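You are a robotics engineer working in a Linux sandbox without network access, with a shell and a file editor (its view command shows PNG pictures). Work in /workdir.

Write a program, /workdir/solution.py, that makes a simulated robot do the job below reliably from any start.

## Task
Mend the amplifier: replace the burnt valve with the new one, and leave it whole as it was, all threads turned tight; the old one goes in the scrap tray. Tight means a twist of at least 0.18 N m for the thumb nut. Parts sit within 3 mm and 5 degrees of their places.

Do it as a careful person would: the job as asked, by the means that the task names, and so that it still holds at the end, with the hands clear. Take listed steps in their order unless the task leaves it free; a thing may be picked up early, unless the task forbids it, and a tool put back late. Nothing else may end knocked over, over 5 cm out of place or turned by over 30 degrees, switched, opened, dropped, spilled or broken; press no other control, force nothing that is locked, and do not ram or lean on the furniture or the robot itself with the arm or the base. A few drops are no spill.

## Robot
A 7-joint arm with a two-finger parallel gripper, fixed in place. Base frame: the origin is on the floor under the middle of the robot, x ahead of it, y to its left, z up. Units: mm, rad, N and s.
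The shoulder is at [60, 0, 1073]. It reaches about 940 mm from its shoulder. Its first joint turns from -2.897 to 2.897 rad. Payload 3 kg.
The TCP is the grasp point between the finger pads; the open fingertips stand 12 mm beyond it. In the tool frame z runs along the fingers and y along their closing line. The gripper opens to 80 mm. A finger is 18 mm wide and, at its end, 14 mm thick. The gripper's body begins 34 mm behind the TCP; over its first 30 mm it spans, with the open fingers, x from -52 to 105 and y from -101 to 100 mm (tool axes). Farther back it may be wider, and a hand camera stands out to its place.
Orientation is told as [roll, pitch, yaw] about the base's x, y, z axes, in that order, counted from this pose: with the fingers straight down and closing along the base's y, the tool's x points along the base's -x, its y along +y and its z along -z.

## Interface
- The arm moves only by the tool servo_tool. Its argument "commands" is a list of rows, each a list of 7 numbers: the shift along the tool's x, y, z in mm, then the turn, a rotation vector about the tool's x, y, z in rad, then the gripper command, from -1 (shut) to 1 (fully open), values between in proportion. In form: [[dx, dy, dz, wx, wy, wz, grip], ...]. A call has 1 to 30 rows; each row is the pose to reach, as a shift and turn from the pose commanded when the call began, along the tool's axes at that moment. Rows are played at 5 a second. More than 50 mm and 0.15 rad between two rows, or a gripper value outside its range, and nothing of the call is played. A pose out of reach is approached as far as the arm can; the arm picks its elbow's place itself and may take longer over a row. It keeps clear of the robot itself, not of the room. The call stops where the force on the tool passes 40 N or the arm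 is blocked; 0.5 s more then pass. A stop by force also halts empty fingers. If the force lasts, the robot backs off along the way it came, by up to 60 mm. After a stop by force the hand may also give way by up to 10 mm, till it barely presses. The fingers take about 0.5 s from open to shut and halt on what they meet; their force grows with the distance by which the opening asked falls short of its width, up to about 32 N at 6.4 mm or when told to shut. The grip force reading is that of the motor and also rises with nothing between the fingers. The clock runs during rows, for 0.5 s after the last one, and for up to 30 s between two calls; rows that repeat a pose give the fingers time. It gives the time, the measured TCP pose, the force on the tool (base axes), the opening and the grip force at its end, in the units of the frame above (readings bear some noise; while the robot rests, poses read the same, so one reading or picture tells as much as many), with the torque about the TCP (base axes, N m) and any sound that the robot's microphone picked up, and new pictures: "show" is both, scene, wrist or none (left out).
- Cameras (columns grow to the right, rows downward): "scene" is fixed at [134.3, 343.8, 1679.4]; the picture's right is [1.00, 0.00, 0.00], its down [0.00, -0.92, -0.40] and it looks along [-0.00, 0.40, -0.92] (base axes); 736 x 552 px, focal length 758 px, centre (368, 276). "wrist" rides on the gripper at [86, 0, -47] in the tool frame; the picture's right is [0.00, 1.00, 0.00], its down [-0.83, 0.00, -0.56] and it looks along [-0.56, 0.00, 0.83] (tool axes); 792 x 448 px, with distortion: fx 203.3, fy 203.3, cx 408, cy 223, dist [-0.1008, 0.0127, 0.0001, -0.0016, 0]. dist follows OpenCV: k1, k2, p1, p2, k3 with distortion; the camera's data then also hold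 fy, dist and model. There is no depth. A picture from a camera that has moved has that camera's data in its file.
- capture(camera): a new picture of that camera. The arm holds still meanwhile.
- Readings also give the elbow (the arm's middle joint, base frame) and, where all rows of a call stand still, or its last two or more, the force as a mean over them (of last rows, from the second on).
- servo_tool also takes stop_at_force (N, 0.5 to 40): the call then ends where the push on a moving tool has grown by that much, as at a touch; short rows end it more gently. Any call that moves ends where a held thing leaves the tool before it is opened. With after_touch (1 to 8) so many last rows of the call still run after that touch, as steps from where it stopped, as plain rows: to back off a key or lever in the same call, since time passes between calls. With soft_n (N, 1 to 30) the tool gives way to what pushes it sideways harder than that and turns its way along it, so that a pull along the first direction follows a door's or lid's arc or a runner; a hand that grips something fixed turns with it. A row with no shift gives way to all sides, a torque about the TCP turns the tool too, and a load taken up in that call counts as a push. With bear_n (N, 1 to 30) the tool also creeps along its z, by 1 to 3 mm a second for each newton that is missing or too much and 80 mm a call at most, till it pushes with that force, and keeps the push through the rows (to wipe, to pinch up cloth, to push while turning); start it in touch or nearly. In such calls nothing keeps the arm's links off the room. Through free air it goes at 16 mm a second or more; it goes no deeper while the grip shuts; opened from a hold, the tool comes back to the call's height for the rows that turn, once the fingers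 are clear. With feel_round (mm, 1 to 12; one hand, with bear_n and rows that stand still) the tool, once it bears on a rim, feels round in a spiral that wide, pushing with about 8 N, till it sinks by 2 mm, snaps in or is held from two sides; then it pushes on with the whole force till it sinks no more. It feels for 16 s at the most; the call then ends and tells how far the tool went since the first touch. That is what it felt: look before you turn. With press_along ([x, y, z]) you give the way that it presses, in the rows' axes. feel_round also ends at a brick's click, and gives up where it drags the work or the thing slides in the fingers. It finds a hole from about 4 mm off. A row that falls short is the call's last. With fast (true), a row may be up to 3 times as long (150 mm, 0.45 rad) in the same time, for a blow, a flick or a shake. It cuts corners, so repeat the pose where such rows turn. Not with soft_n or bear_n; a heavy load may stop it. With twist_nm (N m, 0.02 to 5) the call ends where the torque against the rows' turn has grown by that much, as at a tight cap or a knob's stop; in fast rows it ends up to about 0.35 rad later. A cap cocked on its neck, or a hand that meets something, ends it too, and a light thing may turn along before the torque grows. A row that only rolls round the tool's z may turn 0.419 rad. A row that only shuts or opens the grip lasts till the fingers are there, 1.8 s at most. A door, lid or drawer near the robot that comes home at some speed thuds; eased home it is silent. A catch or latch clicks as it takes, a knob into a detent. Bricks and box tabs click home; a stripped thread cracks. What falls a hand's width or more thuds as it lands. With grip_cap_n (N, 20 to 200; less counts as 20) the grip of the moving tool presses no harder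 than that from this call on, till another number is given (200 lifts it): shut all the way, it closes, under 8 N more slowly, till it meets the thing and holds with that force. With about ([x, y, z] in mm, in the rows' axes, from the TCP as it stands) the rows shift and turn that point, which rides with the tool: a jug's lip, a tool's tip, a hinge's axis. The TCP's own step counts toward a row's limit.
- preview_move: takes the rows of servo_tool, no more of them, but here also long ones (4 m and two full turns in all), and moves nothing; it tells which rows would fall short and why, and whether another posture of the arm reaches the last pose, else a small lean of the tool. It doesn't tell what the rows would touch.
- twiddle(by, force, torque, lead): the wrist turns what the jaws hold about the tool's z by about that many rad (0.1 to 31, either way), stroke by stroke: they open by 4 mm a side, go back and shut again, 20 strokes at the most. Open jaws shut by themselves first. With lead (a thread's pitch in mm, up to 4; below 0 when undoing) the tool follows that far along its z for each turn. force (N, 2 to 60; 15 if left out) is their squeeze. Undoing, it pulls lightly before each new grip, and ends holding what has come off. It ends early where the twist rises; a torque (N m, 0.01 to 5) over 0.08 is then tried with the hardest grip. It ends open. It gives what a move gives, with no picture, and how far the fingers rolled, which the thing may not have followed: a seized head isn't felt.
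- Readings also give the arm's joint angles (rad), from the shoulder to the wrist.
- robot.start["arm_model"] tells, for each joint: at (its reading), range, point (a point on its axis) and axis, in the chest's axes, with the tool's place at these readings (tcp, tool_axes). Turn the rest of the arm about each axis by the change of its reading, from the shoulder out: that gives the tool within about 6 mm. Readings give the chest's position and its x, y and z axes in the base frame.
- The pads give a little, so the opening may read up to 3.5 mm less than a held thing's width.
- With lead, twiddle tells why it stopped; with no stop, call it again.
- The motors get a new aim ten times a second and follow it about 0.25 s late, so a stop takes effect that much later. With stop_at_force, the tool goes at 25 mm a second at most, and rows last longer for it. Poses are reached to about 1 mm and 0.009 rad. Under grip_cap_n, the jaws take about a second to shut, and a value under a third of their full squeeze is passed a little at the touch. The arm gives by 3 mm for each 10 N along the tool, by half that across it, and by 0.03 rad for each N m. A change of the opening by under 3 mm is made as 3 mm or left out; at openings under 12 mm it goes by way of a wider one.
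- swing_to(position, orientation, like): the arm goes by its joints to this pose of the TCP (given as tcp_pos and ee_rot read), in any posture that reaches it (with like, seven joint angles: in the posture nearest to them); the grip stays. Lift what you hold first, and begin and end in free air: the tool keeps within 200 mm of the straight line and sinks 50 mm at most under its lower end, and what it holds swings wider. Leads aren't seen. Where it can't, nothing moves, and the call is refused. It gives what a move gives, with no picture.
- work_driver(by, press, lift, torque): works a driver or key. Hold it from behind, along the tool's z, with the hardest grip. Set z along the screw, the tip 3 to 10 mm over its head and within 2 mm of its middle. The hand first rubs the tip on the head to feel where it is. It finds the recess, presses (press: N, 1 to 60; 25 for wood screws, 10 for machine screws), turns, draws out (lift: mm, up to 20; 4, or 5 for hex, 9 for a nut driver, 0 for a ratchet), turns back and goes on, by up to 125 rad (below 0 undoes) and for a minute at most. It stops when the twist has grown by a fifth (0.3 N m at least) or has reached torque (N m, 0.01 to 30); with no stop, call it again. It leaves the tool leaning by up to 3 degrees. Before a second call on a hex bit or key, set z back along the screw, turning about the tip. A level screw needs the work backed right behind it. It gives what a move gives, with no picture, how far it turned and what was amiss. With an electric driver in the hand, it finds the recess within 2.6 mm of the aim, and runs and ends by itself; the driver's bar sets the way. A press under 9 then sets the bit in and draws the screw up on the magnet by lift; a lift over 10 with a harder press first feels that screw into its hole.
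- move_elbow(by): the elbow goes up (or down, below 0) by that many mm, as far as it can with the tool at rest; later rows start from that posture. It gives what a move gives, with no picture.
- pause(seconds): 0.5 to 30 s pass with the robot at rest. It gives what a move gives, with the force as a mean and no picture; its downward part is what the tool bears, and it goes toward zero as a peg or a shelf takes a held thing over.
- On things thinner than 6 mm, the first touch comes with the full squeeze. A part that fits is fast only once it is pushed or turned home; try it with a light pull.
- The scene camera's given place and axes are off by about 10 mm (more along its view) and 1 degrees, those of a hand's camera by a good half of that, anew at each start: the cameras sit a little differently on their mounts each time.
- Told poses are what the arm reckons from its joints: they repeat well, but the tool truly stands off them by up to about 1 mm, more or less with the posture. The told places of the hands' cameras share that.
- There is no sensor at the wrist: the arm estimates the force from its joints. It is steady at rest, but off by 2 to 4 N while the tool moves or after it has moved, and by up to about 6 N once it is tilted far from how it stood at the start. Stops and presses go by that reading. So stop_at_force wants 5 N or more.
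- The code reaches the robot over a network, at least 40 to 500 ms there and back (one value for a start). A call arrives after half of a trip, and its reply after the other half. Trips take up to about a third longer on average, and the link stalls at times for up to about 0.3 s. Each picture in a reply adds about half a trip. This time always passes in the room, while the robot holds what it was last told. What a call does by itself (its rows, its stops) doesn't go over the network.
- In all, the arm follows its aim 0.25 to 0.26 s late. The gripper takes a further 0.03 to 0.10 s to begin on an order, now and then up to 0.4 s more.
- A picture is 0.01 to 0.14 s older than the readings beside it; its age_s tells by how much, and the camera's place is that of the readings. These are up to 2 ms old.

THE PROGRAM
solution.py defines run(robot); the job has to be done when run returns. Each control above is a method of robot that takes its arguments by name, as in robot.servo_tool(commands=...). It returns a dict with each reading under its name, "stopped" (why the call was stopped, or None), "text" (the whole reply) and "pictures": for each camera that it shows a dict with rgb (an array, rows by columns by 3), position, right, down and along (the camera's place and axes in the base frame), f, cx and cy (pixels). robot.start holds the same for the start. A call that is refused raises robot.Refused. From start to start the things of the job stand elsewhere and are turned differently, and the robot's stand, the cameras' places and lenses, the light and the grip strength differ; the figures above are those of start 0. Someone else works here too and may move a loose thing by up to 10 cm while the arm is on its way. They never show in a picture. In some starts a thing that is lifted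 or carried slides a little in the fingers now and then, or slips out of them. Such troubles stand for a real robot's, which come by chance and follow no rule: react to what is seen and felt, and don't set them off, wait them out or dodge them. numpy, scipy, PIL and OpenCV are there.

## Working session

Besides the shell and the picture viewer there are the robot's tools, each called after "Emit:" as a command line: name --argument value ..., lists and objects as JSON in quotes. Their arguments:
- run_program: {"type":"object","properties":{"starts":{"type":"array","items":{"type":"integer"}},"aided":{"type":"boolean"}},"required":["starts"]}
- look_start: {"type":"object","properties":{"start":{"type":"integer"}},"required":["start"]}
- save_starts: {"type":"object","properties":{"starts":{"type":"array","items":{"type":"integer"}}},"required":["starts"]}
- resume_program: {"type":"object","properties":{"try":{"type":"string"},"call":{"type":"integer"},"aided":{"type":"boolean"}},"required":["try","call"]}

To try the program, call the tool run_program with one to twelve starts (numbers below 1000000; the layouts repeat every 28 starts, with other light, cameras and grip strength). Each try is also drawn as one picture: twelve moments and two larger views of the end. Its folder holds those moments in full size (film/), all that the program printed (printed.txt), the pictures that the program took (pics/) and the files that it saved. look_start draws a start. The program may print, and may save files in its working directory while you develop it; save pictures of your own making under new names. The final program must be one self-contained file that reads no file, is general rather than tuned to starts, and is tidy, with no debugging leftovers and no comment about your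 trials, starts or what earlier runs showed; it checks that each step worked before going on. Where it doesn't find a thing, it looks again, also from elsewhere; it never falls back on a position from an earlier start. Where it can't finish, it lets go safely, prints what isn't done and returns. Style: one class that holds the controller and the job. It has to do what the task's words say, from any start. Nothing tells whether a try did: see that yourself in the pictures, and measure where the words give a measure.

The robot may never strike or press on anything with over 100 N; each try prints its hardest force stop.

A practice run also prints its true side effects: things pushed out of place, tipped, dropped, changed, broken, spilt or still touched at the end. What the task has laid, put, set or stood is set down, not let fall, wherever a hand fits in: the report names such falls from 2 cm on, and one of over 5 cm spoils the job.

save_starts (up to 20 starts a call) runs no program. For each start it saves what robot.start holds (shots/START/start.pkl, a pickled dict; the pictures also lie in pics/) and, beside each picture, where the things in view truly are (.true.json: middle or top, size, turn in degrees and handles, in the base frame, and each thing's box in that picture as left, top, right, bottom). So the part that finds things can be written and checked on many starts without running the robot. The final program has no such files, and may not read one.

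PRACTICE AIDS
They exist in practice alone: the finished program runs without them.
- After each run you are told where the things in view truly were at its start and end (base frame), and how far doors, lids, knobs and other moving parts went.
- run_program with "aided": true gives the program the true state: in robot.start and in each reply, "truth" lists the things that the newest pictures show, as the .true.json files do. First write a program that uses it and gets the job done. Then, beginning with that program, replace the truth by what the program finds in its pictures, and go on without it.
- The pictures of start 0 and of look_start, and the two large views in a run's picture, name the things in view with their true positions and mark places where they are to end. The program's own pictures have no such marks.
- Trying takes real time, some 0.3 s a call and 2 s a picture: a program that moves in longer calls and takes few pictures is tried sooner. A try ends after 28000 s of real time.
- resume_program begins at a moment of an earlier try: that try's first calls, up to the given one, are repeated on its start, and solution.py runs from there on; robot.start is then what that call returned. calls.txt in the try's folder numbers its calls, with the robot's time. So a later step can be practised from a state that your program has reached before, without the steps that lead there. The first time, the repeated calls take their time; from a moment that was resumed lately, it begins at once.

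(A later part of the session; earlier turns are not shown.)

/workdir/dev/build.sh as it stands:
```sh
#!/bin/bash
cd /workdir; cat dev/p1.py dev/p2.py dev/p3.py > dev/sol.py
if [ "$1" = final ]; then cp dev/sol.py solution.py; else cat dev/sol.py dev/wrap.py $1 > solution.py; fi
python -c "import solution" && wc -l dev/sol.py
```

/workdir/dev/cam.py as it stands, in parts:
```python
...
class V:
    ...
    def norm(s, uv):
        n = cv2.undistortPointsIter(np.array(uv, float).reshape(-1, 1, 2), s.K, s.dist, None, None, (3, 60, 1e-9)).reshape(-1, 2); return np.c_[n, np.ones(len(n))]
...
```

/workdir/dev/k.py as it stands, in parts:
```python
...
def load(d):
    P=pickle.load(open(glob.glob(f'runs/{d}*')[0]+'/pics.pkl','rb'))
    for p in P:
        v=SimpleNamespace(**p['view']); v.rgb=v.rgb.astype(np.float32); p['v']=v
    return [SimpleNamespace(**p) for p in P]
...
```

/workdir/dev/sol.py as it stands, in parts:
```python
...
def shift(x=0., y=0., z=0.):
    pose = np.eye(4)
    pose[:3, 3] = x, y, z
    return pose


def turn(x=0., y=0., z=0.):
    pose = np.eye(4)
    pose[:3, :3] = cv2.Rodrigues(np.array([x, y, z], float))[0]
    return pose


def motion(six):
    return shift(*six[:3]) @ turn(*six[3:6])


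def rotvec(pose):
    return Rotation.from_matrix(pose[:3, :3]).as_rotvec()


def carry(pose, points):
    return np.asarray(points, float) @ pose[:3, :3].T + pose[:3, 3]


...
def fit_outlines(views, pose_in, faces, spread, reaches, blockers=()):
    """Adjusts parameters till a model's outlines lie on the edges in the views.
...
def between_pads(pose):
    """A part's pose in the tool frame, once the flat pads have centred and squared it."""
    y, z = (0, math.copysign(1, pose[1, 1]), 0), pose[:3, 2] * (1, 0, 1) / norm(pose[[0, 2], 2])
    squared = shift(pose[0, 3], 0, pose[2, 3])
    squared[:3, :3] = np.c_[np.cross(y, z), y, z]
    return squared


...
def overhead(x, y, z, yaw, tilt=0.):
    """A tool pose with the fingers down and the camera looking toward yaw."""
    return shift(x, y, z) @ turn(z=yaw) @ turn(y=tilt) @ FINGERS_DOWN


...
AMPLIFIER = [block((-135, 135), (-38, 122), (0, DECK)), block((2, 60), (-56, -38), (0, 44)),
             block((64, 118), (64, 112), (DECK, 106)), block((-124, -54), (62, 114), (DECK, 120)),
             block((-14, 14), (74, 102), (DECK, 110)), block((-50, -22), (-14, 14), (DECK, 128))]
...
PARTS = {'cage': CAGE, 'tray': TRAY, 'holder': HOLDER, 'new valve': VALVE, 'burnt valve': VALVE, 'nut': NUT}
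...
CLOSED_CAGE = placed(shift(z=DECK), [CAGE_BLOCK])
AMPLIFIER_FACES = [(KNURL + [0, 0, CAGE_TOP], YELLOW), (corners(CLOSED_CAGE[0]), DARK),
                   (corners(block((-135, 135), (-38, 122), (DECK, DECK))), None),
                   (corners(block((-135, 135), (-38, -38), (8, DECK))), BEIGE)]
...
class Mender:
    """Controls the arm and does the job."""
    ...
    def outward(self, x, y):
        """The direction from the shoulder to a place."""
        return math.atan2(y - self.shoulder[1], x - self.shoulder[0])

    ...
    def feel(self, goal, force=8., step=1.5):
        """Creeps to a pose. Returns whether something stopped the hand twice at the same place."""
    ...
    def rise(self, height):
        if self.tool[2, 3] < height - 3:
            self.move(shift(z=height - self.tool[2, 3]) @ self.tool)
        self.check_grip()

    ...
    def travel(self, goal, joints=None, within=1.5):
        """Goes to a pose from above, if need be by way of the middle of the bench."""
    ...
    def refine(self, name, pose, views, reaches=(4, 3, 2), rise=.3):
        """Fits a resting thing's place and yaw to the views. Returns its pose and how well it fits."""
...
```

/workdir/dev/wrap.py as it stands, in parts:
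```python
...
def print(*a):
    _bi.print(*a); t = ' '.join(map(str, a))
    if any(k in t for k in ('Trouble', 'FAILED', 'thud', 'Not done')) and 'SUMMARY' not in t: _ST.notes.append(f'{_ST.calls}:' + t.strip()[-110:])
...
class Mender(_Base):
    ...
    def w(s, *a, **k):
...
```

```bash
cd /workdir && grep -v '^ *$' runs/031_start40/printed.txt | cut -c1-220 | sed -n 1,200p; ls runs/031_start40 runs/031_start40/pics | head -120
```

```text
0 t0 > find_amplifier []
   21 spot tray [255.8,47.0,0.3] err [0.7,-2.5,-2.8] tilt None vs 0.0
   21 spot holder [220.1,-98.1,0.3] err [-0.2,-2.6,-2.8] tilt 0 vs 0.0
   21 spot new valve [-51.4,-118.8,16.9] err [0.3,-2.7,-2.8] tilt 92 vs 92.0
   21 calibrate True share 0.77 err [0.2,-2.3,-3.1] tilt 0 vs 0.0 mount [0.9,3.2,-1.9]
21 t51 > plan_side []
21 t51 > unscrew_nut []
   24 confirm nut share 1.00 err [0.2,-2.1,-2.9] tilt 0 vs 0.0
   27 feel False at [0.3,0.8,167.3] goal [0.0,0.2,167.2] F [0.1, -0.7, 1.4]
   29 twiddle [-0.2,1.9,168.6] ('', 10.507) w 39.1
   31 twiddle [-0.5,1.9,170.3] ('', 10.507) w 38.9
   33 twiddle [-0.3,1.9,171.8] ('', 10.507) w 38.9
   35 twiddle [-0.2,2.0,172.8] ('', 10.507) w 39.1
   ! 37 twiddle it turns too hard, or the strokes slip, at about 0.49 N m [] [505.8, -208.7, 910.8] 40.3
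   37 twiddle [-0.2,1.9,173.9] ('it turns too hard, or the strokes slip, at about 0.49 N m', 4.014) w 40.3
   MOVED thumb nut 40 [ 506. -209.  903.] -> 41 [ 506. -209.  911.] 43.0 0
   41 feel False at [-0.5,1.9,180.9] goal [-0.2,1.9,180.6] F [-0.6, -0.9, -0.6]
   41 nut_lifts True [-0.6, -0.9, -0.6]
42 t349 > park []
   49 feel False at [335.4,-135.6,29.1] goal [335.0,-135.0,29.0] F [-0.2, 0.9, 0.0]
   51 feel True at [334.9,-134.9,18.2] goal [335.0,-135.0,5.0] F [-1.0, -0.3, 0.8]
   52 let_go tool [334.9,-134.9,18.0]
53 t372 > take_cage []
   59 confirm cage share 0.98 err [0.3,-2.3,-3.0] tilt 0 vs 0.0
   61 feel False at [0.2,0.5,135.2] goal [0.1,0.0,135.1] F [0.1, 0.7, 1.2]
   63 measure_load cage share 0.95 moved [0.1,0.0,0.0] [0.0,-0.1,0.0] w 53.9 err [0.4,0.0,-3.1] tilt 0 vs 0.2
65 t392 > park []
   68 feel False at [395.0,-74.5,89.4] goal [395.0,-74.8,89.4] F [0.9, 0.0, -0.1]
   70 feel True at [394.8,-74.3,77.4] goal [395.0,-74.8,65.4] F [-1.8, 0.4, -0.5]
   71 let_go tool [394.6,-75.0,77.6]
72 t409 > pull_valve []
72 t409 > survey []
   77 spot cage [396.6,-75.8,0.6] err [0.8,-2.8,-2.5] tilt 0 vs 0.0
   77 spot tray [255.9,46.8,0.3] err [0.8,-2.7,-2.8] tilt None vs 0.0
   77 spot holder [220.3,-98.2,0.4] err [-0.1,-2.7,-2.7] tilt 0 vs 0.0
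   77 spot new valve [-51.4,-118.6,16.9] err [0.5,-2.8,-2.7] tilt 92 vs 92.0
   77 spot nut [336.4,-137.1,0.2] err [0.9,-2.7,-2.9] tilt 0 vs 0.0
   88 feel False at [35.3,2.1,112.2] goal [35.0,2.4,112.5] F [-2.1, -0.8, -1.8]
   94 measure_load burnt valve share 0.98 moved [0.9,0.0,-1.3] [0.0,-0.2,0.0] w 27.0 err [-0.2,-0.3,-2.0] tilt 0 vs 0.4
   ! 95 servo_tool None ['heard: pop'] [481.4, -234.0, 874.1] 27.0
96 t463 > scrap_valve []
96 t463 > locate ['tray']
   103 spot tray [254.9,46.5,1.1] err [-0.3,-3.0,-2.0] tilt None vs 0.0
   104 measure_load burnt valve share 0.97 moved [2.8,0.0,2.2] [0.0,-0.1,0.0] w 27.0 err [-0.5,-1.6,-2.3] tilt 82 vs 82.2
   107 confirm tray share 0.89 err [0.9,-3.2,-2.1] tilt None vs 0.0
   108 feel False at [257.9,37.6,37.4] goal [258.3,37.9,37.1] F [-0.6, -0.6, -0.1]
   111 feel True at [258.4,38.6,22.1] goal [258.3,37.9,13.1] F [-0.8, 0.0, 2.1]
   112 let_go tool [258.4,38.6,22.1]
   MOVED burnt valve 112 [ 367. -420.  759.] -> 113 [ 368. -424.  759.] -144.0 92
   114 confirm tray share 0.84 err [1.0,-2.9,-1.9] tilt None vs 0.0
114 t495 > take_valve []
114 t495 > locate ['new valve']
   120 spot new valve [-51.1,-118.8,16.8] err [0.5,-2.5,-2.9] tilt 92 vs 92.0
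   120 spot cage None
   120 spot tray None
   120 spot holder [222.0,-97.7,-0.2] err [1.6,-2.2,-3.3] tilt 0 vs 0.0
   120 spot new valve [-51.1,-118.8,16.8] err [0.5,-2.5,-2.9] tilt 92 vs 92.0
   120 spot nut [337.8,-137.0,0.0] err [2.2,-2.5,-3.1] tilt 0 vs 0.0
   124 confirm new valve share 0.82 err [0.7,-2.4,-3.1] tilt 92 vs 92.0
   127 feel False at [-34.1,-106.2,21.3] goal [-33.7,-106.3,21.8] F [0.0, -0.1, 0.4]
131 t540 > lay_valve []
   136 feel False at [-93.8,-164.8,33.8] goal [-94.2,-165.0,34.3] F [-1.0, 0.4, 0.7]
   138 feel True at [-94.4,-164.8,21.8] goal [-94.2,-165.0,10.3] F [1.2, 0.8, 0.5]
   139 let_go tool [-94.3,-164.7,21.8]
   MOVED new valve 139 [433. -39. 755.] -> 140 [438. -44. 755.] -50.0 92
140 t561 > take_valve []
140 t561 > locate ['new valve']
   144 spot new valve [-113.7,-165.8,16.7] err [0.6,-2.9,-3.0] tilt 92 vs 92.0
   144 spot cage None
   144 spot tray [259.0,49.2,-0.2] err [3.8,-0.3,-3.2] tilt None vs 0.0
   144 spot holder [222.8,-97.0,-0.2] err [2.4,-1.5,-3.3] tilt 0 vs 0.0
   144 spot new valve [-113.8,-165.8,16.7] err [0.6,-2.9,-3.0] tilt 92 vs 92.0
   144 spot nut [338.5,-136.4,0.0] err [2.9,-2.0,-3.0] tilt 0 vs 0.0
   148 confirm new valve share 0.76 err [0.4,-3.0,-2.6] tilt 92 vs 92.0
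   152 feel False at [-51.4,-165.4,16.6] goal [-50.9,-165.3,16.4] F [-0.5, -0.2, 1.0]
   MOVED new valve 152 [438. -44. 755.] -> 153 [437. -41. 755.] -56.0 92
   ! 153 servo_tool stopped in row 1: the force on the tool passed its limit at 40 N (the readings are from after the stop); the commanded pose is now the measured one [] [421.0, -52.7, 753.5] 39.1
Trouble: the fingers missed the new valve.
153 t594 > recover []
155 t600 > survey []
   159 spot cage [396.4,-75.8,0.6] err [0.6,-2.8,-2.4] tilt 0 vs 0.0
   159 spot tray [255.6,47.2,0.3] err [0.5,-2.2,-2.8] tilt None vs 0.0
   159 spot holder [220.0,-98.2,0.4] err [-0.3,-2.7,-2.6] tilt 0 vs 0.0
   159 spot new valve [-114.7,-168.5,17.0] err [1.0,-1.3,-2.7] tilt 92 vs 92.0
   159 spot nut [336.3,-137.2,0.2] err [0.7,-2.7,-2.9] tilt 0 vs 0.0
159 t607 > take_valve []
159 t607 > locate ['new valve']
   163 spot new valve [-114.7,-167.3,16.8] err [1.1,-2.5,-2.9] tilt 92 vs 92.0
   163 spot cage None
   163 spot tray [259.2,48.9,-0.2] err [4.1,-0.6,-3.2] tilt None vs 0.0
   163 spot holder [222.7,-97.2,-0.2] err [2.3,-1.7,-3.2] tilt 0 vs 0.0
   163 spot new valve [-114.7,-167.4,16.8] err [1.1,-2.5,-2.9] tilt 92 vs 92.0
   163 spot nut [338.6,-136.6,0.0] err [3.0,-2.1,-3.0] tilt 0 vs 0.0
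   167 confirm new valve share 0.79 err [0.8,-2.5,-2.6] tilt 92 vs 92.0
   172 feel False at [-51.9,-167.7,16.6] goal [-52.0,-168.0,16.4] F [0.2, -1.6, 0.8]
   MOVED new valve 172 [437. -41. 755.] -> 173 [431. -34. 755.] 144.0 92
   ! 173 servo_tool stopped in row 1: the force on the tool passed its limit at 40 N (the readings are from after the stop); the commanded pose is now the measured one [] [420.3, -50.7, 753.2] 38.9
Trouble: the fingers missed the new valve.
173 t666 > recover []
175 t671 > survey []
   179 spot cage [396.5,-75.9,0.6] err [0.7,-2.9,-2.5] tilt 0 vs 0.0
   179 spot tray [255.8,47.1,0.3] err [0.7,-2.3,-2.8] tilt None vs 0.0
   179 spot holder [220.2,-98.2,0.4] err [-0.1,-2.7,-2.7] tilt 0 vs 0.0
   179 spot new valve [-116.0,-177.0,16.9] err [0.5,-1.2,-2.8] tilt 92 vs 92.0
   179 spot nut [336.4,-137.2,0.2] err [0.8,-2.7,-2.9] tilt 0 vs 0.0
179 t678 > take_valve []
179 t678 > locate ['new valve']
   183 spot new valve [-116.1,-175.9,16.7] err [0.4,-2.1,-3.0] tilt 92 vs 92.0
   183 spot cage None
   183 spot tray [259.2,49.3,-0.2] err [4.0,-0.1,-3.2] tilt None vs 0.0
   183 spot holder [222.6,-96.9,-0.2] err [2.3,-1.4,-3.2] tilt 0 vs 0.0
   183 spot new valve [-116.2,-175.9,16.7] err [0.3,-2.1,-3.0] tilt 92 vs 92.0
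   183 spot nut [338.5,-136.3,0.0] err [2.9,-1.8,-3.0] tilt 0 vs 0.0
   187 confirm new valve share 0.80 err [0.1,-2.2,-2.9] tilt 92 vs 92.0
   192 feel False at [-53.4,-176.2,16.5] goal [-53.4,-177.0,16.1] F [0.3, 0.2, 1.1]
   196 measure_load new valve share 0.96 moved [-0.9,0.0,-0.8] [0.0,0.3,0.0] w 27.0 err [-0.3,-1.6,-2.2] tilt 92 vs 91.7
196 t740 > fit_valve []
   201 measure_load new valve share 0.91 moved [-5.0,0.0,0.8] [0.0,5.2,0.0] w 26.7 err [-0.5,-0.3,-2.1] tilt 3 vs 5.3
   205 feel True at [35.3,2.3,123.9] goal [36.0,0.6,117.6] F [2.5, -2.0, -2.1]
   ! 213 servo_tool None ['heard: snap'] [480.9, -233.6, 854.2] 26.7
   213 push_valve True [35.0,1.9,117.3] F [1.6, -3.0, 9.0]
   214 let_go tool [35.0,1.8,117.2]
215 t774 > take_cage []
215 t774 > locate ['cage']
   221 spot cage [395.5,-75.7,-0.2] err [-0.2,-2.7,-3.3] tilt 0 vs 0.0
   225 confirm cage share 1.00 err [-0.4,-2.6,-2.9] tilt 0 vs 0.0
   230 feel False at [396.0,-75.4,76.9] goal [395.3,-75.6,77.1] F [0.1, -1.1, 0.8]
   233 measure_load cage share 0.98 moved [0.2,0.0,0.1] [0.0,0.1,0.0] w 53.9 err [-0.1,-2.1,-3.0] tilt 0 vs 0.4
235 t808 > fit_cage []
   236 measure_load cage share 0.98 moved [-0.5,0.0,-0.2] [0.0,0.0,0.0] w 53.9 err [0.1,-1.8,-2.7] tilt 0 vs 0.5
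   239 measure_load cage share 0.89 moved [-0.1,0.0,0.2] [0.0,-0.0,0.0] w 53.9 err [0.3,-0.4,-3.1] tilt 0 vs 0.3
   242 feel False at [0.7,2.0,155.1] goal [0.5,1.5,155.4] F [0.4, 0.2, -0.1]
   248 feel True at [0.6,1.5,138.0] goal [0.5,1.5,131.4] F [-1.8, 0.7, 1.5]
   250 settle_cage True [0.6,1.6,135.4] goal [0.5,1.5,135.4]
   251 let_go tool [0.5,1.4,134.4]
252 t844 > take_nut []
252 t844 > locate ['nut']
   257 spot nut [335.4,-136.9,-0.0] err [-0.2,-2.5,-3.1] tilt 0 vs 0.0
   260 confirm nut share 0.99 err [-0.3,-2.5,-3.1] tilt 0 vs 0.0
   263 feel False at [335.1,-136.7,16.8] goal [335.3,-137.0,17.0] F [-0.8, -0.1, 0.1]
265 t875 > fit_nut []
   269 measure_load nut share 0.76 moved [-1.4,0.0,0.4] [0.0,-1.5,0.0] w 25.2 err [-0.4,-1.2,-3.6] tilt 0 vs 1.8
   275 feel True at [0.9,0.2,171.5] goal [0.7,0.6,167.3] F [-1.3, -1.0, 0.9]
   276 twiddle [-0.0,1.4,169.7] ('', 12.497) w 39.4
   278 twiddle [0.0,1.4,167.0] ('', 12.497) w 38.9
   280 twiddle [-0.2,1.6,167.4] ('', 12.497) w 38.9
   ! 282 twiddle the twist at the wrist rose to the torque asked for [] [505.7, -208.9, 905.2] 40.0
   282 twiddle [-0.0,2.0,168.3] ('the twist at the wrist rose to the torque asked for', 0.384) w 40.0
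282 t1058 > tighten_nut []
   304 stroke mean -0.135 max -0.103
   327 stroke mean 0.083 max 0.280
END calls 329 time 1116.6 cpu 174 side -42 [-0.85,0.39,0.04,2.63,2.26,1.34,0.09]
SUMMARY ['153:Trouble: the fingers missed the new valve.', '173:Trouble: the fingers missed the new valve.'] fitted ['cage', 'new valve', 'nut'] True
runs/031_start40:
calls.txt
film
film.png
fits.png
pics
pics.pkl
printed.txt
snaps.pkl
solution.py

runs/031_start40/pics:
000_scene.json
000_scene.png
000_wrist.json
000_wrist.png
001_scene.json
001_scene.png
002_wrist.json
002_wrist.png
005_wrist.json
005_wrist.png
008_wrist.json
008_wrist.png
012_wrist.json
012_wrist.png
014_wrist.json
014_wrist.png
017_wrist.json
017_wrist.png
021_wrist.json
021_wrist.png
025_wrist.json
025_wrist.png
027_wrist.json
027_wrist.png
031_wrist.json
031_wrist.png
074_wrist.json
074_wrist.png
078_wrist.json
078_wrist.png
091_wrist.json
091_wrist.png
093_wrist.json
093_wrist.png
100_wrist.json
100_wrist.png
112_wrist.json
112_wrist.png
119_wrist.json
119_wrist.png
121_wrist.json
121_wrist.png
122_wrist.json
122_wrist.png
126_wrist.json
126_wrist.png
133_wrist.json
133_wrist.png
137_wrist.json
137_wrist.png
140_wrist.json
140_wrist.png
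144_wrist.json
144_wrist.png
164_wrist.json
164_wrist.png
166_wrist.json
166_wrist.png
170_wrist.json
170_wrist.png
180_wrist.json
180_wrist.png
182_wrist.json
182_wrist.png
185_wrist.json
185_wrist.png
187_wrist.json
187_wrist.png
191_wrist.json
191_wrist.png
202_wrist.json
202_wrist.png
204_wrist.json
204_wrist.png
207_wrist.json
207_wrist.png
209_wrist.json
209_wrist.png
213_wrist.json
213_wrist.png
223_wrist.json
223_wrist.png
228_wrist.json
228_wrist.png
247_wrist.json
247_wrist.png
249_wrist.json
249_wrist.png
253_wrist.json
253_wrist.png
261_wrist.json
261_wrist.png
264_wrist.json
264_wrist.png
267_wrist.json
267_wrist.png
284_wrist.json
284_wrist.png
286_wrist.json
286_wrist.png
289_wrist.json
289_wrist.png
299_wrist.json
299_wrist.png
```

```bash
cd /workdir && cat dev/k.py; cat dev/resume.py; cat dev/snap.py
```

```text
import sys,pickle,glob,time; sys.path.insert(0,'dev')
from sol import *
def load(d):
    P=pickle.load(open(glob.glob(f'runs/{d}*')[0]+'/pics.pkl','rb'))
    for p in P:
        v=SimpleNamespace(**p['view']); v.rgb=v.rgb.astype(np.float32); p['v']=v
    return [SimpleNamespace(**p) for p in P]
def recal(P):
    "re-express early views with the final calibration"
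    M,A=P[-1].mount,P[-1].frame
    for p in P:
        if p.v.hand: p.v.eye=inv(p.v.told@M)@A
        p.tool=inv(A)@p.frame@p.tool
def draw(view,pose,faces,sc=3,blockers=(),pad=25,gam=.7,size=None):
    ps=[]
    for s,t in faces:
        P,px,n,f=outline(view,pose,s,blockers); ps.append(px[f])
    a=np.vstack(ps+[project(view,pose[None,:3,3]).clip(5,440)]); x0,y0=np.maximum(a.min(0)-pad,0).astype(int); x1,y1=(a.max(0)+pad).astype(int)
    im=(255*(view.rgb[y0:y1,x0:x1,::-1]/255)**gam).astype(np.uint8)
    if size: sc=size/max(im.shape[:2])
    im=cv2.resize(im,None,fx=sc,fy=sc,interpolation=cv2.INTER_CUBIC)
    for p in a: cv2.circle(im,tuple(np.round((p-[x0,y0]+.5)*sc-.5).astype(int).tolist()),1,(0,255,0),-1)
    return im
def sheet(ims,cols,f='v/a.png'):
    h=max(i.shape[0] for i in ims); w=max(i.shape[1] for i in ims); m=np.zeros((-(-len(ims)//cols)*h,cols*w,3),np.uint8)
    for k,im in enumerate(ims): m[k//cols*h:k//cols*h+im.shape[0],k%cols*w:k%cols*w+im.shape[1]]=im
    cv2.imwrite(f,m)
np.set_printoptions(precision=2,suppress=True,linewidth=160)
"usage: resume.py RUN SNAPCALL file  -> solution.py that restores the snapshot and runs go(m) from file"
import sys,pickle,glob,base64,subprocess
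d=glob.glob(f'runs/{sys.argv[1]}*')[0]; S=pickle.load(open(d+'/snaps.pkl','rb')); n=int(sys.argv[2])
print(sorted(S)); k=max(c for c in S if c<=n)
extra=f'''
import base64 as _b
_SNAP={base64.b64encode(S[k])!r}
{open(sys.argv[3]).read()}
def run(robot):
    st=_pk.loads(_b.b64decode(_SNAP)); t0=_time.process_time()
    class R:
        start=dict(robot.start,arm_model=st['arm'],**{{'chest position':st['chest'][:3,3],'chest axes':st['chest'][:3,:3].T}}); Refused=robot.Refused
        def __getattr__(s,n): return getattr(robot,n)
    m=Mender(R()); vars(m).update(st); _ST.calls={n}
    try: go(m)
    except Exception: print('FAILED', _tb.format_exc())
    print('END calls', _ST.calls, 'time', m.reply['time']); m.finish()
'''
open('/tmp/extra.py','w').write(extra); subprocess.run(['dev/build.sh','/tmp/extra.py'])
from k import *
def snap(run,call):
    S=pickle.load(open(glob.glob(f'runs/{run}*')[0]+'/snaps.pkl','rb')); st=pickle.loads(S[max(c for c in S if c<=call)])
    m=Mender.__new__(Mender); vars(m).update(st); return m
```

```bash
cd /workdir && for d in runs/0[12]* runs/03*; do l=$(grep -h ' calibrate ' $d/printed.txt | head -1 | cut -c1-120); t=$(grep -h ' twiddle \[' $d/printed.txt | sed -n 2p | cut -c1-45); c=$(grep -h 'measure_load cage' $d/printed.txt | head -1 | sed 's/.*err//' | cut -c1-20);  [ -n "$l" ] && echo "$d $l | $t | $c"; done
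```

```text
runs/018_start0    18 calibrate True share 0.31 err [-0.3,1.2,-1.2] tilt 0 vs 0.0 mount [3.5,-4.1,5.8] |    36 twiddle [0.2,-1.2,169.0]  rolled -12.49 |  [0.3,0.7,-1.0] tilt
runs/019_start0    18 calibrate True share 0.17 err [-0.3,1.2,-0.8] tilt 0 vs 0.0 mount [3.4,-3.9,5.4] |    36 twiddle [0.2,-1.3,169.0]  rolled -12.49 |  [0.1,0.2,-0.3] tilt
runs/020_start0    17 calibrate True share 0.19 err [-0.5,1.0,-1.1] tilt 0 vs 0.0 mount [3.3,-4.1,5.6] |    28 twiddle [0.8,-1.3,168.5]  rolled -12.49 |  [0.3,0.2,-0.6] tilt
runs/020_start19    20 calibrate True share 0.28 err [-0.1,-2.6,-1.3] tilt 0 vs 0.0 mount [2.0,-4.2,-1.2] |    31 twiddle [0.3,1.9,169.4]  rolled -12.497 |  [1.4,-2.1,-0.6] til
runs/020_start22    20 calibrate True share 0.18 err [1.1,-0.1,-0.3] tilt 0 vs 0.0 mount [1.8,-1.2,6.3] |    28 twiddle [-0.9,0.2,167.8]  rolled -12.49 | 
runs/020_start5    21 calibrate True share 0.26 err [-0.4,0.7,-0.4] tilt 0 vs 0.0 mount [-6.5,0.4,-3.5] |    30 twiddle [1.3,-0.4,168.5]  rolled -12.49 |  [0.2,0.5,-0.7] tilt
runs/023_start29    20 calibrate True share 0.84 err [-0.6,-1.8,-1.4] tilt 0 vs 0.0 mount [3.6,2.8,-2.3] |    34 twiddle [0.2,1.4,167.8]  rolled -10.507 |  [-0.4,-1.2,-1.2] ti
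runs/023_start30    18 calibrate True share 0.93 err [-0.2,-1.3,-0.7] tilt 0 vs 0.0 mount [5.5,3.3,-3.7] |    32 twiddle [0.9,1.2,167.0]  rolled -10.507 |  [0.0,0.1,-0.3] tilt
runs/023_start37    20 calibrate True share 1.00 err [0.4,-1.0,0.4] tilt 0 vs 0.0 mount [1.0,4.5,3.1] |    33 twiddle [-0.2,0.9,168.3]  rolled -10.50 |  [-0.3,-0.2,0.2] til
runs/023_start40    19 calibrate True share 0.87 err [0.2,-2.2,-2.4] tilt 0 vs 0.0 mount [0.8,3.5,-2.5] |    30 twiddle [-0.3,1.8,168.4]  rolled -10.50 |  [0.8,-0.6,-2.2] til
runs/023_start41    20 calibrate True share 0.95 err [-0.2,1.0,-2.3] tilt 0 vs 0.0 mount [1.6,-1.1,4.2] |    31 twiddle [-0.1,-1.5,168.3]  rolled -10.5 |  [-0.4,-0.2,-1.9] ti
runs/023_start45    20 calibrate True share 0.96 err [1.0,0.7,-1.0] tilt 0 vs 0.0 mount [1.1,-4.2,-5.2] |    32 twiddle [-1.2,-0.8,168.2]  rolled -10.5 |  [0.5,-0.5,-1.2] til
runs/023_start46    20 calibrate True share 1.00 err [-1.9,-1.3,-0.9] tilt 0 vs 0.0 mount [6.4,5.3,-2.0] |    31 twiddle [1.7,1.2,167.3]  rolled -10.507 |  [-1.7,-0.2,-0.7] ti
runs/023_start47    20 calibrate True share 0.90 err [1.3,-0.4,-2.3] tilt 0 vs 0.0 mount [9.6,3.2,-2.3] |    34 twiddle [-1.0,-0.5,167.7]  rolled -10.5 |  [1.9,0.6,-2.2] tilt
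runs/023_start50    20 calibrate True share 0.92 err [0.7,-1.8,-2.4] tilt 0 vs 0.0 mount [-4.7,5.2,9.7] |    30 twiddle [-0.5,1.4,168.8]  rolled -10.50 |  [0.9,-0.4,-2.0] til
runs/023_start51    20 calibrate True share 0.95 err [1.3,0.2,-0.4] tilt 0 vs 0.0 mount [-4.8,-0.9,-8.5] |    29 twiddle [-0.8,0.2,167.6]  rolled -10.50 |  [1.7,0.3,-0.6] tilt
runs/023_start52    21 calibrate True share 0.98 err [0.9,0.0,-0.7] tilt 0 vs 0.0 mount [1.4,-0.7,3.7] |    29 twiddle [-1.0,-0.4,168.0]  rolled -10.5 |  [1.5,-0.4,-0.5] til
runs/023_start55    21 calibrate True share 0.88 err [0.4,-1.4,-1.1] tilt 0 vs 0.0 mount [-2.3,-3.1,-9.7] |    31 twiddle [-0.1,1.4,169.4]  rolled -10.50 |  [0.5,0.5,-1.0] tilt
runs/031_start29    22 calibrate True share 0.33 err [-0.6,-1.7,-1.7] tilt 0 vs 0.0 mount [3.6,2.7,-2.1] |    31 twiddle [0.1,1.4,170.2] ('', 10.507) w  |  [-0.1,-0.3,-1.6] ti
runs/031_start40    21 calibrate True share 0.77 err [0.2,-2.3,-3.1] tilt 0 vs 0.0 mount [0.9,3.2,-1.9] |    31 twiddle [-0.5,1.9,170.3] ('', 10.507) w |  [0.4,0.0,-3.1] tilt
runs/031_start41    23 calibrate True share 0.25 err [-0.4,1.0,-2.6] tilt 0 vs 0.0 mount [1.8,-1.2,4.4] |    33 twiddle [0.2,-1.4,170.8] ('', 10.507) w |  [-0.8,-0.4,-2.5] ti
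runs/031_start45    22 calibrate True share 0.20 err [1.0,0.7,-0.5] tilt 0 vs 0.0 mount [1.1,-4.0,-5.7] |    33 twiddle [-0.7,-0.7,170.7] ('', 10.507)  |  [0.6,-0.0,-0.8] til
runs/031_start47    22 calibrate True share 0.16 err [1.4,-0.4,-1.7] tilt 0 vs 0.0 mount [9.6,3.6,-2.7] |    32 twiddle [-0.7,-0.0,169.7] ('', 10.507)  |  [1.5,-0.5,-1.7] til
runs/031_start50    22 calibrate True share 0.27 err [0.7,-1.8,-2.5] tilt 0 vs 0.0 mount [-4.8,4.9,9.7] |    34 twiddle [-0.6,1.5,169.7] ('', 10.507) w |  [0.9,-0.1,-2.1] til
runs/031_start51    22 calibrate True share 0.31 err [1.2,0.2,-0.4] tilt 0 vs 0.0 mount [-4.8,-0.9,-8.5] |    33 twiddle [-0.8,0.1,169.7] ('', 10.507) w |  [1.4,0.1,-0.8] tilt
runs/031_start55    23 calibrate True share 0.22 err [0.4,-1.3,-0.6] tilt 0 vs 0.0 mount [-2.3,-2.8,-10.0] |    33 twiddle [-0.5,1.2,171.0] ('', 10.507) w |  [0.5,0.2,-0.5] tilt
```

```bash
cd /workdir && for d in runs/023* runs/031*; do l=$(grep -h ' calibrate ' $d/printed.txt | head -1 | sed 's/.*err//' | cut -c1-18); t=$(grep -h 'measure_load burnt' $d/printed.txt | head -2 | sed 's/.*err//' | cut -c1-18 | tr '\n' ' '); c=$(grep -h 'measure_load new' $d/printed.txt | sed 's/.*err//' | cut -c1-36 | tr '\n' ' '); s=$(grep -o 'side -[0-9]*' $d/printed.txt); echo "$d $l | $t | $c $s"; done
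```

```text
runs/023_start29  [-0.6,-1.8,-1.4]  |  [0.2,-1.4,-1.6] t  [1.0,-0.7,-1.7] t  |  [0.5,-1.8,-2.5] tilt 92 vs 88.9  [-0.5,-0.1,-1.7] tilt 3 vs 0.2  side -35
runs/023_start30  [-0.2,-1.3,-0.7]  |  [1.3,-0.7,-0.9] t  [1.4,-1.0,-0.3] t  |  [0.4,-0.7,-2.1] tilt 92 vs 89.0  [0.2,0.8,-0.5] tilt 3 vs 0.3  side -42
runs/023_start37  [0.4,-1.0,0.4] ti |  [1.3,-1.2,-0.3] t  [0.5,-0.9,0.1] ti  |  [0.1,-0.2,0.7] tilt 92 vs 92.0  [0.6,-0.1,-0.4] tilt 1 vs 2.4  side -35
runs/023_start40  [0.2,-2.2,-2.4] t |  [0.6,-1.7,-1.9] t  [-0.5,-1.3,-2.4]   |  side -42
runs/023_start41  [-0.2,1.0,-2.3] t |  [-0.3,0.6,-2.7] t  [-1.5,-0.4,-1.4]   |  [-0.5,-0.2,-2.4] tilt 92 vs 90.2  [0.1,1.0,-2.6] tilt 1 vs 0.0  side -92
runs/023_start45  [1.0,0.7,-1.0] ti |  [-0.0,-0.2,-1.6]   [-0.4,-0.5,-1.4]   |  [0.8,1.4,-2.1] tilt 92 vs 89.8  [-1.0,0.8,-1.2] tilt 2 vs 0.2  side -42
runs/023_start46  [-1.9,-1.3,-0.9]  |  [0.3,-1.1,-0.9] t  [-0.4,0.4,-0.4] t  |  [-1.4,-1.0,-2.3] tilt 92 vs 89.3  [-2.0,0.9,-1.1] tilt 3 vs 0.1  side -42
runs/023_start47  [1.3,-0.4,-2.3] t |  [1.3,1.6,-1.3] ti  [0.2,-0.3,-2.2] t  |  [0.7,0.2,-1.5] tilt 92 vs 92.1  [0.3,2.8,-1.6] tilt 1 vs 2.7  side -92
runs/023_start50  [0.7,-1.8,-2.4] t |  [0.7,-1.1,-2.2] t  [0.8,0.2,3.0] til  |  [0.6,-2.4,-2.9] tilt 92 vs 89.4  [-0.1,0.3,-1.9] tilt 5 vs 5.6  side -35
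runs/023_start51  [1.3,0.2,-0.4] ti |  [0.8,-0.4,-1.1] t  [1.7,-0.3,-0.4] t  |  side -92
runs/023_start52  [0.9,0.0,-0.7] ti |  [0.3,-1.0,-1.7] t  [0.5,-0.7,-0.6] t  |  [0.1,0.1,-1.4] tilt 92 vs 90.2  [-0.3,0.8,-1.2] tilt 2 vs 0.2  side -92
runs/023_start55  [0.4,-1.4,-1.1] t |  [0.5,-0.9,-0.3] t  [0.7,-0.5,-0.8] t  |  [0.6,-1.0,-1.9] tilt 92 vs 89.2  [-0.9,0.7,0.0] tilt 3 vs 0.0  side -35
runs/031_start29  [-0.6,-1.7,-1.7]  |  [-0.3,-1.6,-1.4]   [0.5,-0.8,-1.1] t  |  [-1.2,-1.2,-2.5] tilt 92 vs 89.2  [-1.5,0.6,-1.0] tilt 2 vs 0.2  side -35
runs/031_start40  [0.2,-2.3,-3.1] t |  [-0.2,-0.3,-2.0]   [-0.5,-1.6,-2.3]   |  [-0.3,-1.6,-2.2] tilt 92 vs 91.7  [-0.5,-0.3,-2.1] tilt 3 vs 5.3  side -42
runs/031_start41  [-0.4,1.0,-2.6] t |  [-0.0,-0.1,-2.8]   [-1.6,0.3,-1.7] t  |  [-0.1,1.1,-3.3] tilt 92 vs 90.1  [-0.5,1.7,-1.9] tilt 2 vs 0.3  side -92
runs/031_start45  [1.0,0.7,-0.5] ti |  [0.4,-0.4,-1.6] t  [-0.8,-0.6,0.1] t  |  [1.4,1.0,-1.6] tilt 92 vs 89.7  [-0.3,0.4,-0.6] tilt 2 vs 0.2  side -42
runs/031_start47  [1.4,-0.4,-1.7] t |  [0.9,0.4,-1.4] ti  [0.8,-0.7,-1.1] t  |  [0.0,-0.2,-3.4] tilt 92 vs 88.6  [0.6,2.3,-1.5] tilt 1 vs 3.5  side -92
runs/031_start50  [0.7,-1.8,-2.5] t |  [0.3,0.0,-2.2] ti  [-0.2,-2.2,-1.6]   |  [0.7,-0.8,-2.4] tilt 92 vs 90.1  [0.3,0.4,-2.1] tilt 2 vs 0.3  side -35
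runs/031_start51  [1.2,0.2,-0.4] ti |  [0.8,-0.4,-0.8] t  [0.8,-0.1,0.4] ti  |  [1.1,-0.2,-2.3] tilt 92 vs 89.0  [0.3,2.0,-0.9] tilt 3 vs 0.0  side -92
runs/031_start55  [0.4,-1.3,-0.6] t |  [0.4,-0.3,-0.2] t  [1.4,-0.3,3.8] ti  |  [-0.4,-0.7,-0.6] tilt 92 vs 92.0  [-1.0,0.9,0.3] tilt 0 vs 2.8  side -35
```

```bash
cd /workdir && cat > dev/recal_test.py <<'EOF'
from k import *
import re
TN = {'nut': ('thumb nut', 8), 'cage': ('valve cage', 46), 'tray': ('scrap', 4), 'holder': ('valve holder', 9), 'new valve': ('new valve', 45.5), 'burnt valve': ('burnt valve', 45.5)}
def cal(views, mount, frame, sp, stages=((1, (20, 10)), (2, (10, 6)), (4, (5, 3, 2, 2)))):
    for count, reaches in stages:
        x, share = fit_outlines(views, lambda x, v: inv(v.told @ mount @ motion(x)) @ frame @ shift(*x[6:9]) @ turn(z=x[9]), AMPLIFIER_FACES[:count], [5]*3+[.01]*3+list(sp)+[.05], reaches, AMPLIFIER + CLOSED_CAGE)
        mount, frame = mount @ motion(x), frame @ shift(*x[6:9]) @ turn(z=x[9])
    return mount, frame, share
def errs(P, mount, frame):
    out=[]
    for p in P:
        if p.stack[-1] not in ('confirm','measure_load','pull_valve'): continue
        v=SimpleNamespace(**vars(p.v)); v.eye=inv(v.told@mount)@frame
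        tool=inv(frame)@p.frame@p.tool
        if p.stack[-1]=='measure_load':
            name=p.held; part=PARTS[name]; guess=p.in_hand
            x,sh=fit_outlines([v], lambda x, v: v.eye @ tool @ motion(x) @ guess, part.held_faces,[3, 1, 3, .01, .05, .02], (10,6,3,2,2), part.core)
            pose=tool@between_pads(motion(x)@guess)
        else:
            c=[(norm(w[:2,3]-tool[:2,3]),n) for n,w in p.where.items() if n!='holder']; name=min(c)[1]
            if p.stack[-1]=='pull_valve': name='burnt valve'
            m=Mender.__new__(Mender); m.where=p.where
            pose,sh=m.refine(name,p.where[name],[v],(8,4,2))
        t=p.truth.get(TN[name][0])
        if t: out.append((p.stack[-1][:4]+' '+name, carry(pose,[0,0,TN[name][1]])-carry(inv(frame),t.get('centre',t.get('top'))), math.degrees(math.acos(min(1,pose[2,2])))-(t.get('tilt') or 0), sh))
    return out
tot={}
for d in sys.argv[1:]:
    P=load(d); txt=open(glob.glob(f'runs/{d}*')[0]+'/printed.txt').read()
    C=[p for p in P if 'find_amplifier' in p.stack and 'look_from' in p.stack]
    mount,frame=P[-1].mount,P[-1].frame
    tw=np.array([eval(s) for s in re.findall(r' twiddle (\[[^\]]*\])',txt)[:4]])[:,:2].mean(0)
    t=[p for p in C if 'valve cage' in p.truth][0].truth['valve cage']; z=(carry(inv(frame),t.get('centre',t.get('top')))[2]-104)
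    m2,f2,sh=cal([p.v for p in C],mount,frame@shift(*tw,z),[.02]*3,((4,(10,5,3,2,2)),))
    print(d,len(C),'felt',tw,z,'share',round(sh,2),'dmount',(inv(mount)@m2)[:3,3],np.degrees(rotvec(inv(mount)@m2)),'df',(inv(frame)@f2)[:3,3])
    for a,b in zip(errs(P,mount,frame),errs(P,m2,f2)):
        tot.setdefault(a[0],[]).append(np.r_[a[1],a[2],a[3],b[1],b[2],b[3]])
for k,v in tot.items():
    v=np.array(v); print(f'{k:18}',len(v),'rms',np.sqrt((v**2).mean(0)),'max',abs(v).max(0)[[0,1,2,5,6,7]])
EOF
python dev/recal_test.py 031_start29 031_start40 031_start41 031_start45 031_start47 031_start50 031_start51 031_start55
```

```text
031_start29 9 felt [0.28 1.42] 1.737482032129833 share 0.65 dmount [ 0.31  1.1  -1.33] [-0.19 -0.12  0.04] df [0.27 1.36 1.73]
031_start40 8 felt [-0.3   1.92] 3.0831717559584604 share 0.62 dmount [ 1.48  1.41 -2.94] [-0.38 -0.25  0.05] df [-0.3   1.87  3.08]
031_start41 9 felt [ 0.58 -1.35] 2.648572419605671 share 0.72 dmount [-0.94 -2.31 -2.53] [-0.65  0.06 -0.04] df [ 0.57 -1.3   2.64]
031_start45 9 felt [-1.4  -0.88] 0.46180718509833696 share 0.7 dmount [ 0.22 -1.37  0.13] [-0.19  0.13 -0.02] df [-1.35 -0.84  0.46]
031_start47 9 felt [-0.95 -0.28] 1.6992696555985276 share 0.79 dmount [ 0.19 -0.64 -1.41] [-0.32  0.05 -0.02] df [-0.89 -0.26  1.69]
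031_start50 9 felt [-0.68  1.45] 2.4618228516758336 share 0.7 dmount [ 1.11  0.02 -2.01] [-0.54 -0.08  0.02] df [-0.68  1.39  2.46]
031_start51 9 felt [-1.05  0.  ] 0.39082671306368866 share 0.79 dmount [ 0.28 -0.   -0.11] [-0.04  0.05 -0.01] df [-1.   -0.    0.39]
031_start55 9 felt [0.03 1.32] 0.5755794462315862 share 0.64 dmount [ 1.35  0.74 -0.29] [-0.06 -0.19  0.06] df [0.01 1.26 0.58]
conf cage          24 rms [0.92 1.39 1.97 0.   0.91 1.21 1.69 0.53 0.   0.88] max [1.63 2.51 3.02 2.16 3.16 1.24]
meas cage          32 rms [0.82 0.63 1.78 0.28 0.9  1.15 0.93 0.75 0.49 0.89] max [1.81 2.09 3.13 2.5  2.32 2.04]
pull burnt valve   8 rms [1.26 1.   2.01 0.   0.69 2.06 1.92 0.48 0.   0.7 ] max [1.79 1.64 3.09 2.95 3.44 0.73]
meas burnt valve   16 rms [0.75 0.86 1.79 1.76 0.94 1.18 1.53 0.86 0.68 0.95] max [1.61 2.16 3.75 2.64 2.82 1.58]
conf tray          16 rms [1.07 1.84 1.3  0.   0.78 1.53 2.35 0.87 0.   0.77] max [1.84 3.18 2.14 2.52 4.08 1.81]
conf new valve     19 rms [0.94 1.73 1.94 0.01 0.72 1.33 2.49 0.35 0.01 0.72] max [1.99 3.03 2.97 2.72 3.93 0.66]
meas new valve     16 rms [0.78 1.15 2.01 2.26 0.88 1.76 1.41 1.63 2.07 0.81] max [1.47 2.29 3.42 4.88 3.69 3.13]
conf nut           10 rms [14.15 14.52  1.93  0.    0.93 13.89 14.61  0.16  0.    0.92] max [44.63 45.76  3.1  43.71 46.08  0.26]
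meas nut           8 rms [1.1  0.88 1.84 0.96 0.61 1.43 1.24 0.59 1.1  0.6 ] max [2.03 1.32 3.56 2.43 2.24 1.44]
```

```bash
cd /workdir && sed -i 's/m2,f2,sh=cal(.*/m2,f2,sh=MODE(C,mount,frame,tw,z)/; s/^tot={}/import os\ndef MODE(C,mount,frame,tw,z):\n    if os.environ["M"]=="z": return cal([p.v for p in C],mount,frame@shift(0,0,z),[10,10,.02],((4,(10,5,3,2,2)),))\n    return shift(*C[0].v.told[2,:3]*z)@mount, frame@shift(0,0,z), 0\ntot={}/' dev/recal_test.py && R="031_start29 031_start40 031_start41 031_start45 031_start47 031_start50 031_start51 031_start55"; (M=z python dev/recal_test.py $R > /tmp/a.txt &  M=s python dev/recal_test.py $R > /tmp/b.txt; wait); cat /tmp/a.txt /tmp/b.txt
```

```text
031_start29 9 felt [0.28 1.42] 1.737482032129833 share 0.8 dmount [ 0.09  0.07 -1.62] [-0.22 -0.02  0.01] df [-0.02  0.11  1.73]
031_start40 8 felt [-0.3   1.92] 3.0831717559584604 share 0.84 dmount [ 0.09  0.69 -2.94] [-0.23 -0.02  0.07] df [0.01 0.17 3.08]
031_start41 9 felt [ 0.58 -1.35] 2.648572419605671 share 0.82 dmount [ 0.06  0.06 -2.5 ] [-0.35 -0.01  0.02] df [-0.03  0.14  2.63]
031_start45 9 felt [-1.4  -0.88] 0.46180718509833696 share 0.82 dmount [-0.    0.02 -0.41] [-0.06  0.    0.  ] df [0.   0.01 0.46]
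031_start47 9 felt [-0.95 -0.28] 1.6992696555985276 share 0.84 dmount [-0.03  0.17 -1.58] [-0.2   0.01  0.01] df [-0.03  0.07  1.69]
031_start50 9 felt [-0.68  1.45] 2.4618228516758336 share 0.83 dmount [-0.03  0.24 -2.31] [-0.3   0.01  0.02] df [0.   0.2  2.45]
031_start51 9 felt [-1.05  0.  ] 0.39082671306368866 share 0.83 dmount [-0.02  0.   -0.33] [-0.05  0.   -0.  ] df [ 0.02 -0.    0.39]
031_start55 9 felt [0.03 1.32] 0.5755794462315862 share 0.8 dmount [-0.01  0.   -0.5 ] [-0.07  0.    0.  ] df [0.02 0.02 0.57]
conf cage          24 rms [0.92 1.39 1.97 0.   0.91 1.   1.46 0.24 0.   0.89] max [1.63 2.51 3.02 1.69 3.01 0.46]
meas cage          32 rms [0.82 0.63 1.78 0.28 0.9  1.07 0.82 0.3  0.39 0.9 ] max [1.81 2.09 3.13 2.1  2.88 0.74]
pull burnt valve   8 rms [1.26 1.   2.01 0.   0.69 1.47 2.11 0.46 0.   0.7 ] max [1.79 1.64 3.09 2.   3.   0.59]
meas burnt valve   16 rms [0.75 0.86 1.79 1.76 0.94 1.13 1.61 0.82 0.57 0.95] max [1.61 2.16 3.75 2.22 2.87 1.42]
conf tray          16 rms [1.07 1.84 1.3  0.   0.78 1.36 1.93 0.71 0.   0.77] max [1.84 3.18 2.14 2.15 3.62 1.05]
conf new valve     19 rms [0.94 1.73 1.94 0.01 0.72 1.28 1.87 0.26 0.01 0.72] max [1.99 3.03 2.97 2.08 3.01 0.48]
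meas new valve     16 rms [0.78 1.15 2.01 2.26 0.88 1.04 1.01 0.92 2.23 0.85] max [1.47 2.29 3.42 2.22 1.86 1.99]
conf nut           10 rms [14.15 14.52  1.93  0.    0.93 14.15 14.5   0.15  0.    0.93] max [44.63 45.76  3.1  44.64 45.64  0.25]
meas nut           8 rms [1.1  0.88 1.84 0.96 0.61 1.33 1.12 0.43 1.1  0.59] max [2.03 1.32 3.56 2.51 1.78 0.9 ]
031_start29 9 felt [0.28 1.42] 1.737482032129833 share 0 dmount [ 0.01  0.97 -1.44] [-0.  0.  0.] df [-0.   -0.    1.74]
031_start40 8 felt [-0.3   1.92] 3.0831717559584604 share 0 dmount [ 0.02  1.78 -2.52] [ 0.  0. -0.] df [0.   0.   3.08]
031_start41 9 felt [ 0.58 -1.35] 2.648572419605671 share 0 dmount [-0.01  1.5  -2.18] [0. 0. 0.] df [0.   0.   2.65]
031_start45 9 felt [-1.4  -0.88] 0.46180718509833696 share 0 dmount [ 0.01  0.26 -0.38] [-0.  0.  0.] df [0.   0.   0.46]
031_start47 9 felt [-0.95 -0.28] 1.6992696555985276 share 0 dmount [-0.01  0.94 -1.41] [-0.  0. -0.] df [0.  0.  1.7]
031_start50 9 felt [-0.68  1.45] 2.4618228516758336 share 0 dmount [ 0.02  1.39 -2.03] [ 0. -0.  0.] df [-0.    0.    2.46]
031_start51 9 felt [-1.05  0.  ] 0.39082671306368866 share 0 dmount [-0.    0.22 -0.32] [-0.  0.  0.] df [0.   0.   0.39]
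031_start55 9 felt [0.03 1.32] 0.5755794462315862 share 0 dmount [ 0.01  0.32 -0.48] [-0.  0. -0.] df [0.   0.   0.58]
conf cage          24 rms [0.92 1.39 1.97 0.   0.91 0.92 1.39 0.21 0.   0.91] max [1.63 2.51 3.02 1.63 2.51 0.43]
meas cage          32 rms [0.82 0.63 1.78 0.28 0.9  0.82 0.62 0.3  0.28 0.9 ] max [1.81 2.09 3.13 1.81 2.08 0.76]
pull burnt valve   8 rms [1.26 1.   2.01 0.   0.69 1.58 2.3  0.7  0.   0.71] max [1.79 1.64 3.09 2.22 3.18 1.  ]
meas burnt valve   16 rms [0.75 0.86 1.79 1.76 0.94 1.13 1.28 1.25 1.14 0.94] max [1.61 2.16 3.75 2.27 2.54 2.45]
conf tray          16 rms [1.07 1.84 1.3  0.   0.78 1.13 1.86 0.77 0.   0.78] max [1.84 3.18 2.14 1.88 3.29 1.14]
conf new valve     19 rms [0.94 1.73 1.94 0.01 0.72 1.03 1.78 0.24 0.01 0.72] max [1.99 3.03 2.97 2.05 3.03 0.45]
meas new valve     16 rms [0.78 1.15 2.01 2.26 0.88 0.73 2.97 1.84 2.49 0.81] max [ 1.47  2.29  3.42  1.44 11.37  4.68]
conf nut           10 rms [14.15 14.52  1.93  0.    0.93 14.15 14.52  0.14  0.    0.93] max [44.63 45.76  3.1  44.63 45.76  0.24]
meas nut           8 rms [1.1  0.88 1.84 0.96 0.61 1.1  0.8  0.5  1.01 0.6 ] max [2.03 1.32 3.56 1.97 1.26 0.82]
```

```bash
cd /workdir && python - <<'EOF'
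s=open('dev/recal_test.py').read()
s=s.replace("def errs(P, mount, frame):","def errs(P, mount, frame, dz=0):").replace("v.eye=inv(v.told@mount)@frame","v.eye=inv(shift(z=dz)@v.told@mount)@frame")
s=s.replace("errs(P,m2,f2)","errs(P,mount,frame@shift(z=z),z)")
open('dev/recal_test2.py','w').write(s)
EOF
R="031_start29 031_start40 031_start41 031_start45 031_start47 031_start50 031_start51 031_start55"; M=s python dev/recal_test2.py $R | tail -9
cat > /tmp/go.py <<'EOF'
def go(m):
    print(m.tool[:3,3], m.reply['grip_width'])
    for k in range(3):
        m.feel(shift(z=-12) @ m.tool, 7)
        print('touch', m.tool[:3,3], m.reply['tcp_pos'], m.reply['force'])
        m.rise(m.tool[2,3]+6)
    m.rise(250)
    for x,y in ((-100,-120),(100,-150),(330,-60)):
        g=overhead(x,y,20,m.outward(x,y))
        m.travel(g)
        m.feel(shift(z=-14) @ m.tool, 7)
        print('touch bench', m.tool[:3,3], m.reply['tcp_pos'], m.reply['force'])
        m.rise(m.tool[2,3]+6)
EOF
python dev/resume.py 031_start40 21 /tmp/go.py; grep -n -v capture runs/031_start40/calls.txt | sed -n 15,30p | cut -c1-150
```

```text
conf cage          24 rms [0.92 1.39 1.97 0.   0.91 0.92 1.39 0.21 0.   0.91] max [1.63 2.51 3.02 1.63 2.51 0.43]
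meas cage          32 rms [0.82 0.63 1.78 0.28 0.9  0.82 0.63 0.3  0.28 0.9 ] max [1.81 2.09 3.13 1.81 2.09 0.76]
pull burnt valve   8 rms [1.26 1.   2.01 0.   0.69 1.26 1.   0.24 0.   0.69] max [1.79 1.64 3.09 1.79 1.64 0.51]
meas burnt valve   16 rms [0.75 0.86 1.79 1.76 0.94 0.76 0.86 0.81 0.83 0.94] max [1.61 2.16 3.75 1.62 2.16 1.86]
conf tray          16 rms [1.07 1.84 1.3  0.   0.78 1.07 1.84 0.78 0.   0.78] max [1.84 3.18 2.14 1.84 3.18 1.16]
conf new valve     19 rms [0.94 1.73 1.94 0.01 0.72 0.94 1.73 0.25 0.01 0.72] max [1.99 3.03 2.97 1.99 3.03 0.47]
meas new valve     16 rms [0.78 1.15 2.01 2.26 0.88 0.79 3.15 1.45 2.54 0.86] max [ 1.47  2.29  3.42  1.48 11.77  4.53]
conf nut           10 rms [14.15 14.52  1.93  0.    0.93 14.15 14.52  0.14  0.    0.93] max [44.63 45.76  3.1  44.63 45.76  0.24]
meas nut           8 rms [1.1  0.88 1.84 0.96 0.61 1.16 0.8  0.47 0.99 0.6 ] max [2.03 1.32 3.56 1.95 1.24 0.81]
1454 dev/sol.py
[0, 21, 42, 53, 65, 72, 96, 114, 131, 140, 153, 155, 159, 173, 175, 179, 196, 215, 235, 252, 265, 282]
26:26 70.3 s servo_tool
27:27 73.4 s servo_tool
28:28 74.6 s servo_tool
29:29 123.6 s twiddle
30:30 126.1 s servo_tool
31:31 175.1 s twiddle
32:32 177.6 s servo_tool
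33:33 226.6 s twiddle
34:34 229.2 s servo_tool
35:35 294.3 s twiddle
36:36 296.0 s servo_tool
37:37 340.1 s twiddle
38:38 341.3 s servo_tool
39:39 342.8 s servo_tool
40:40 344.7 s servo_tool
41:41 347.4 s servo_tool
```

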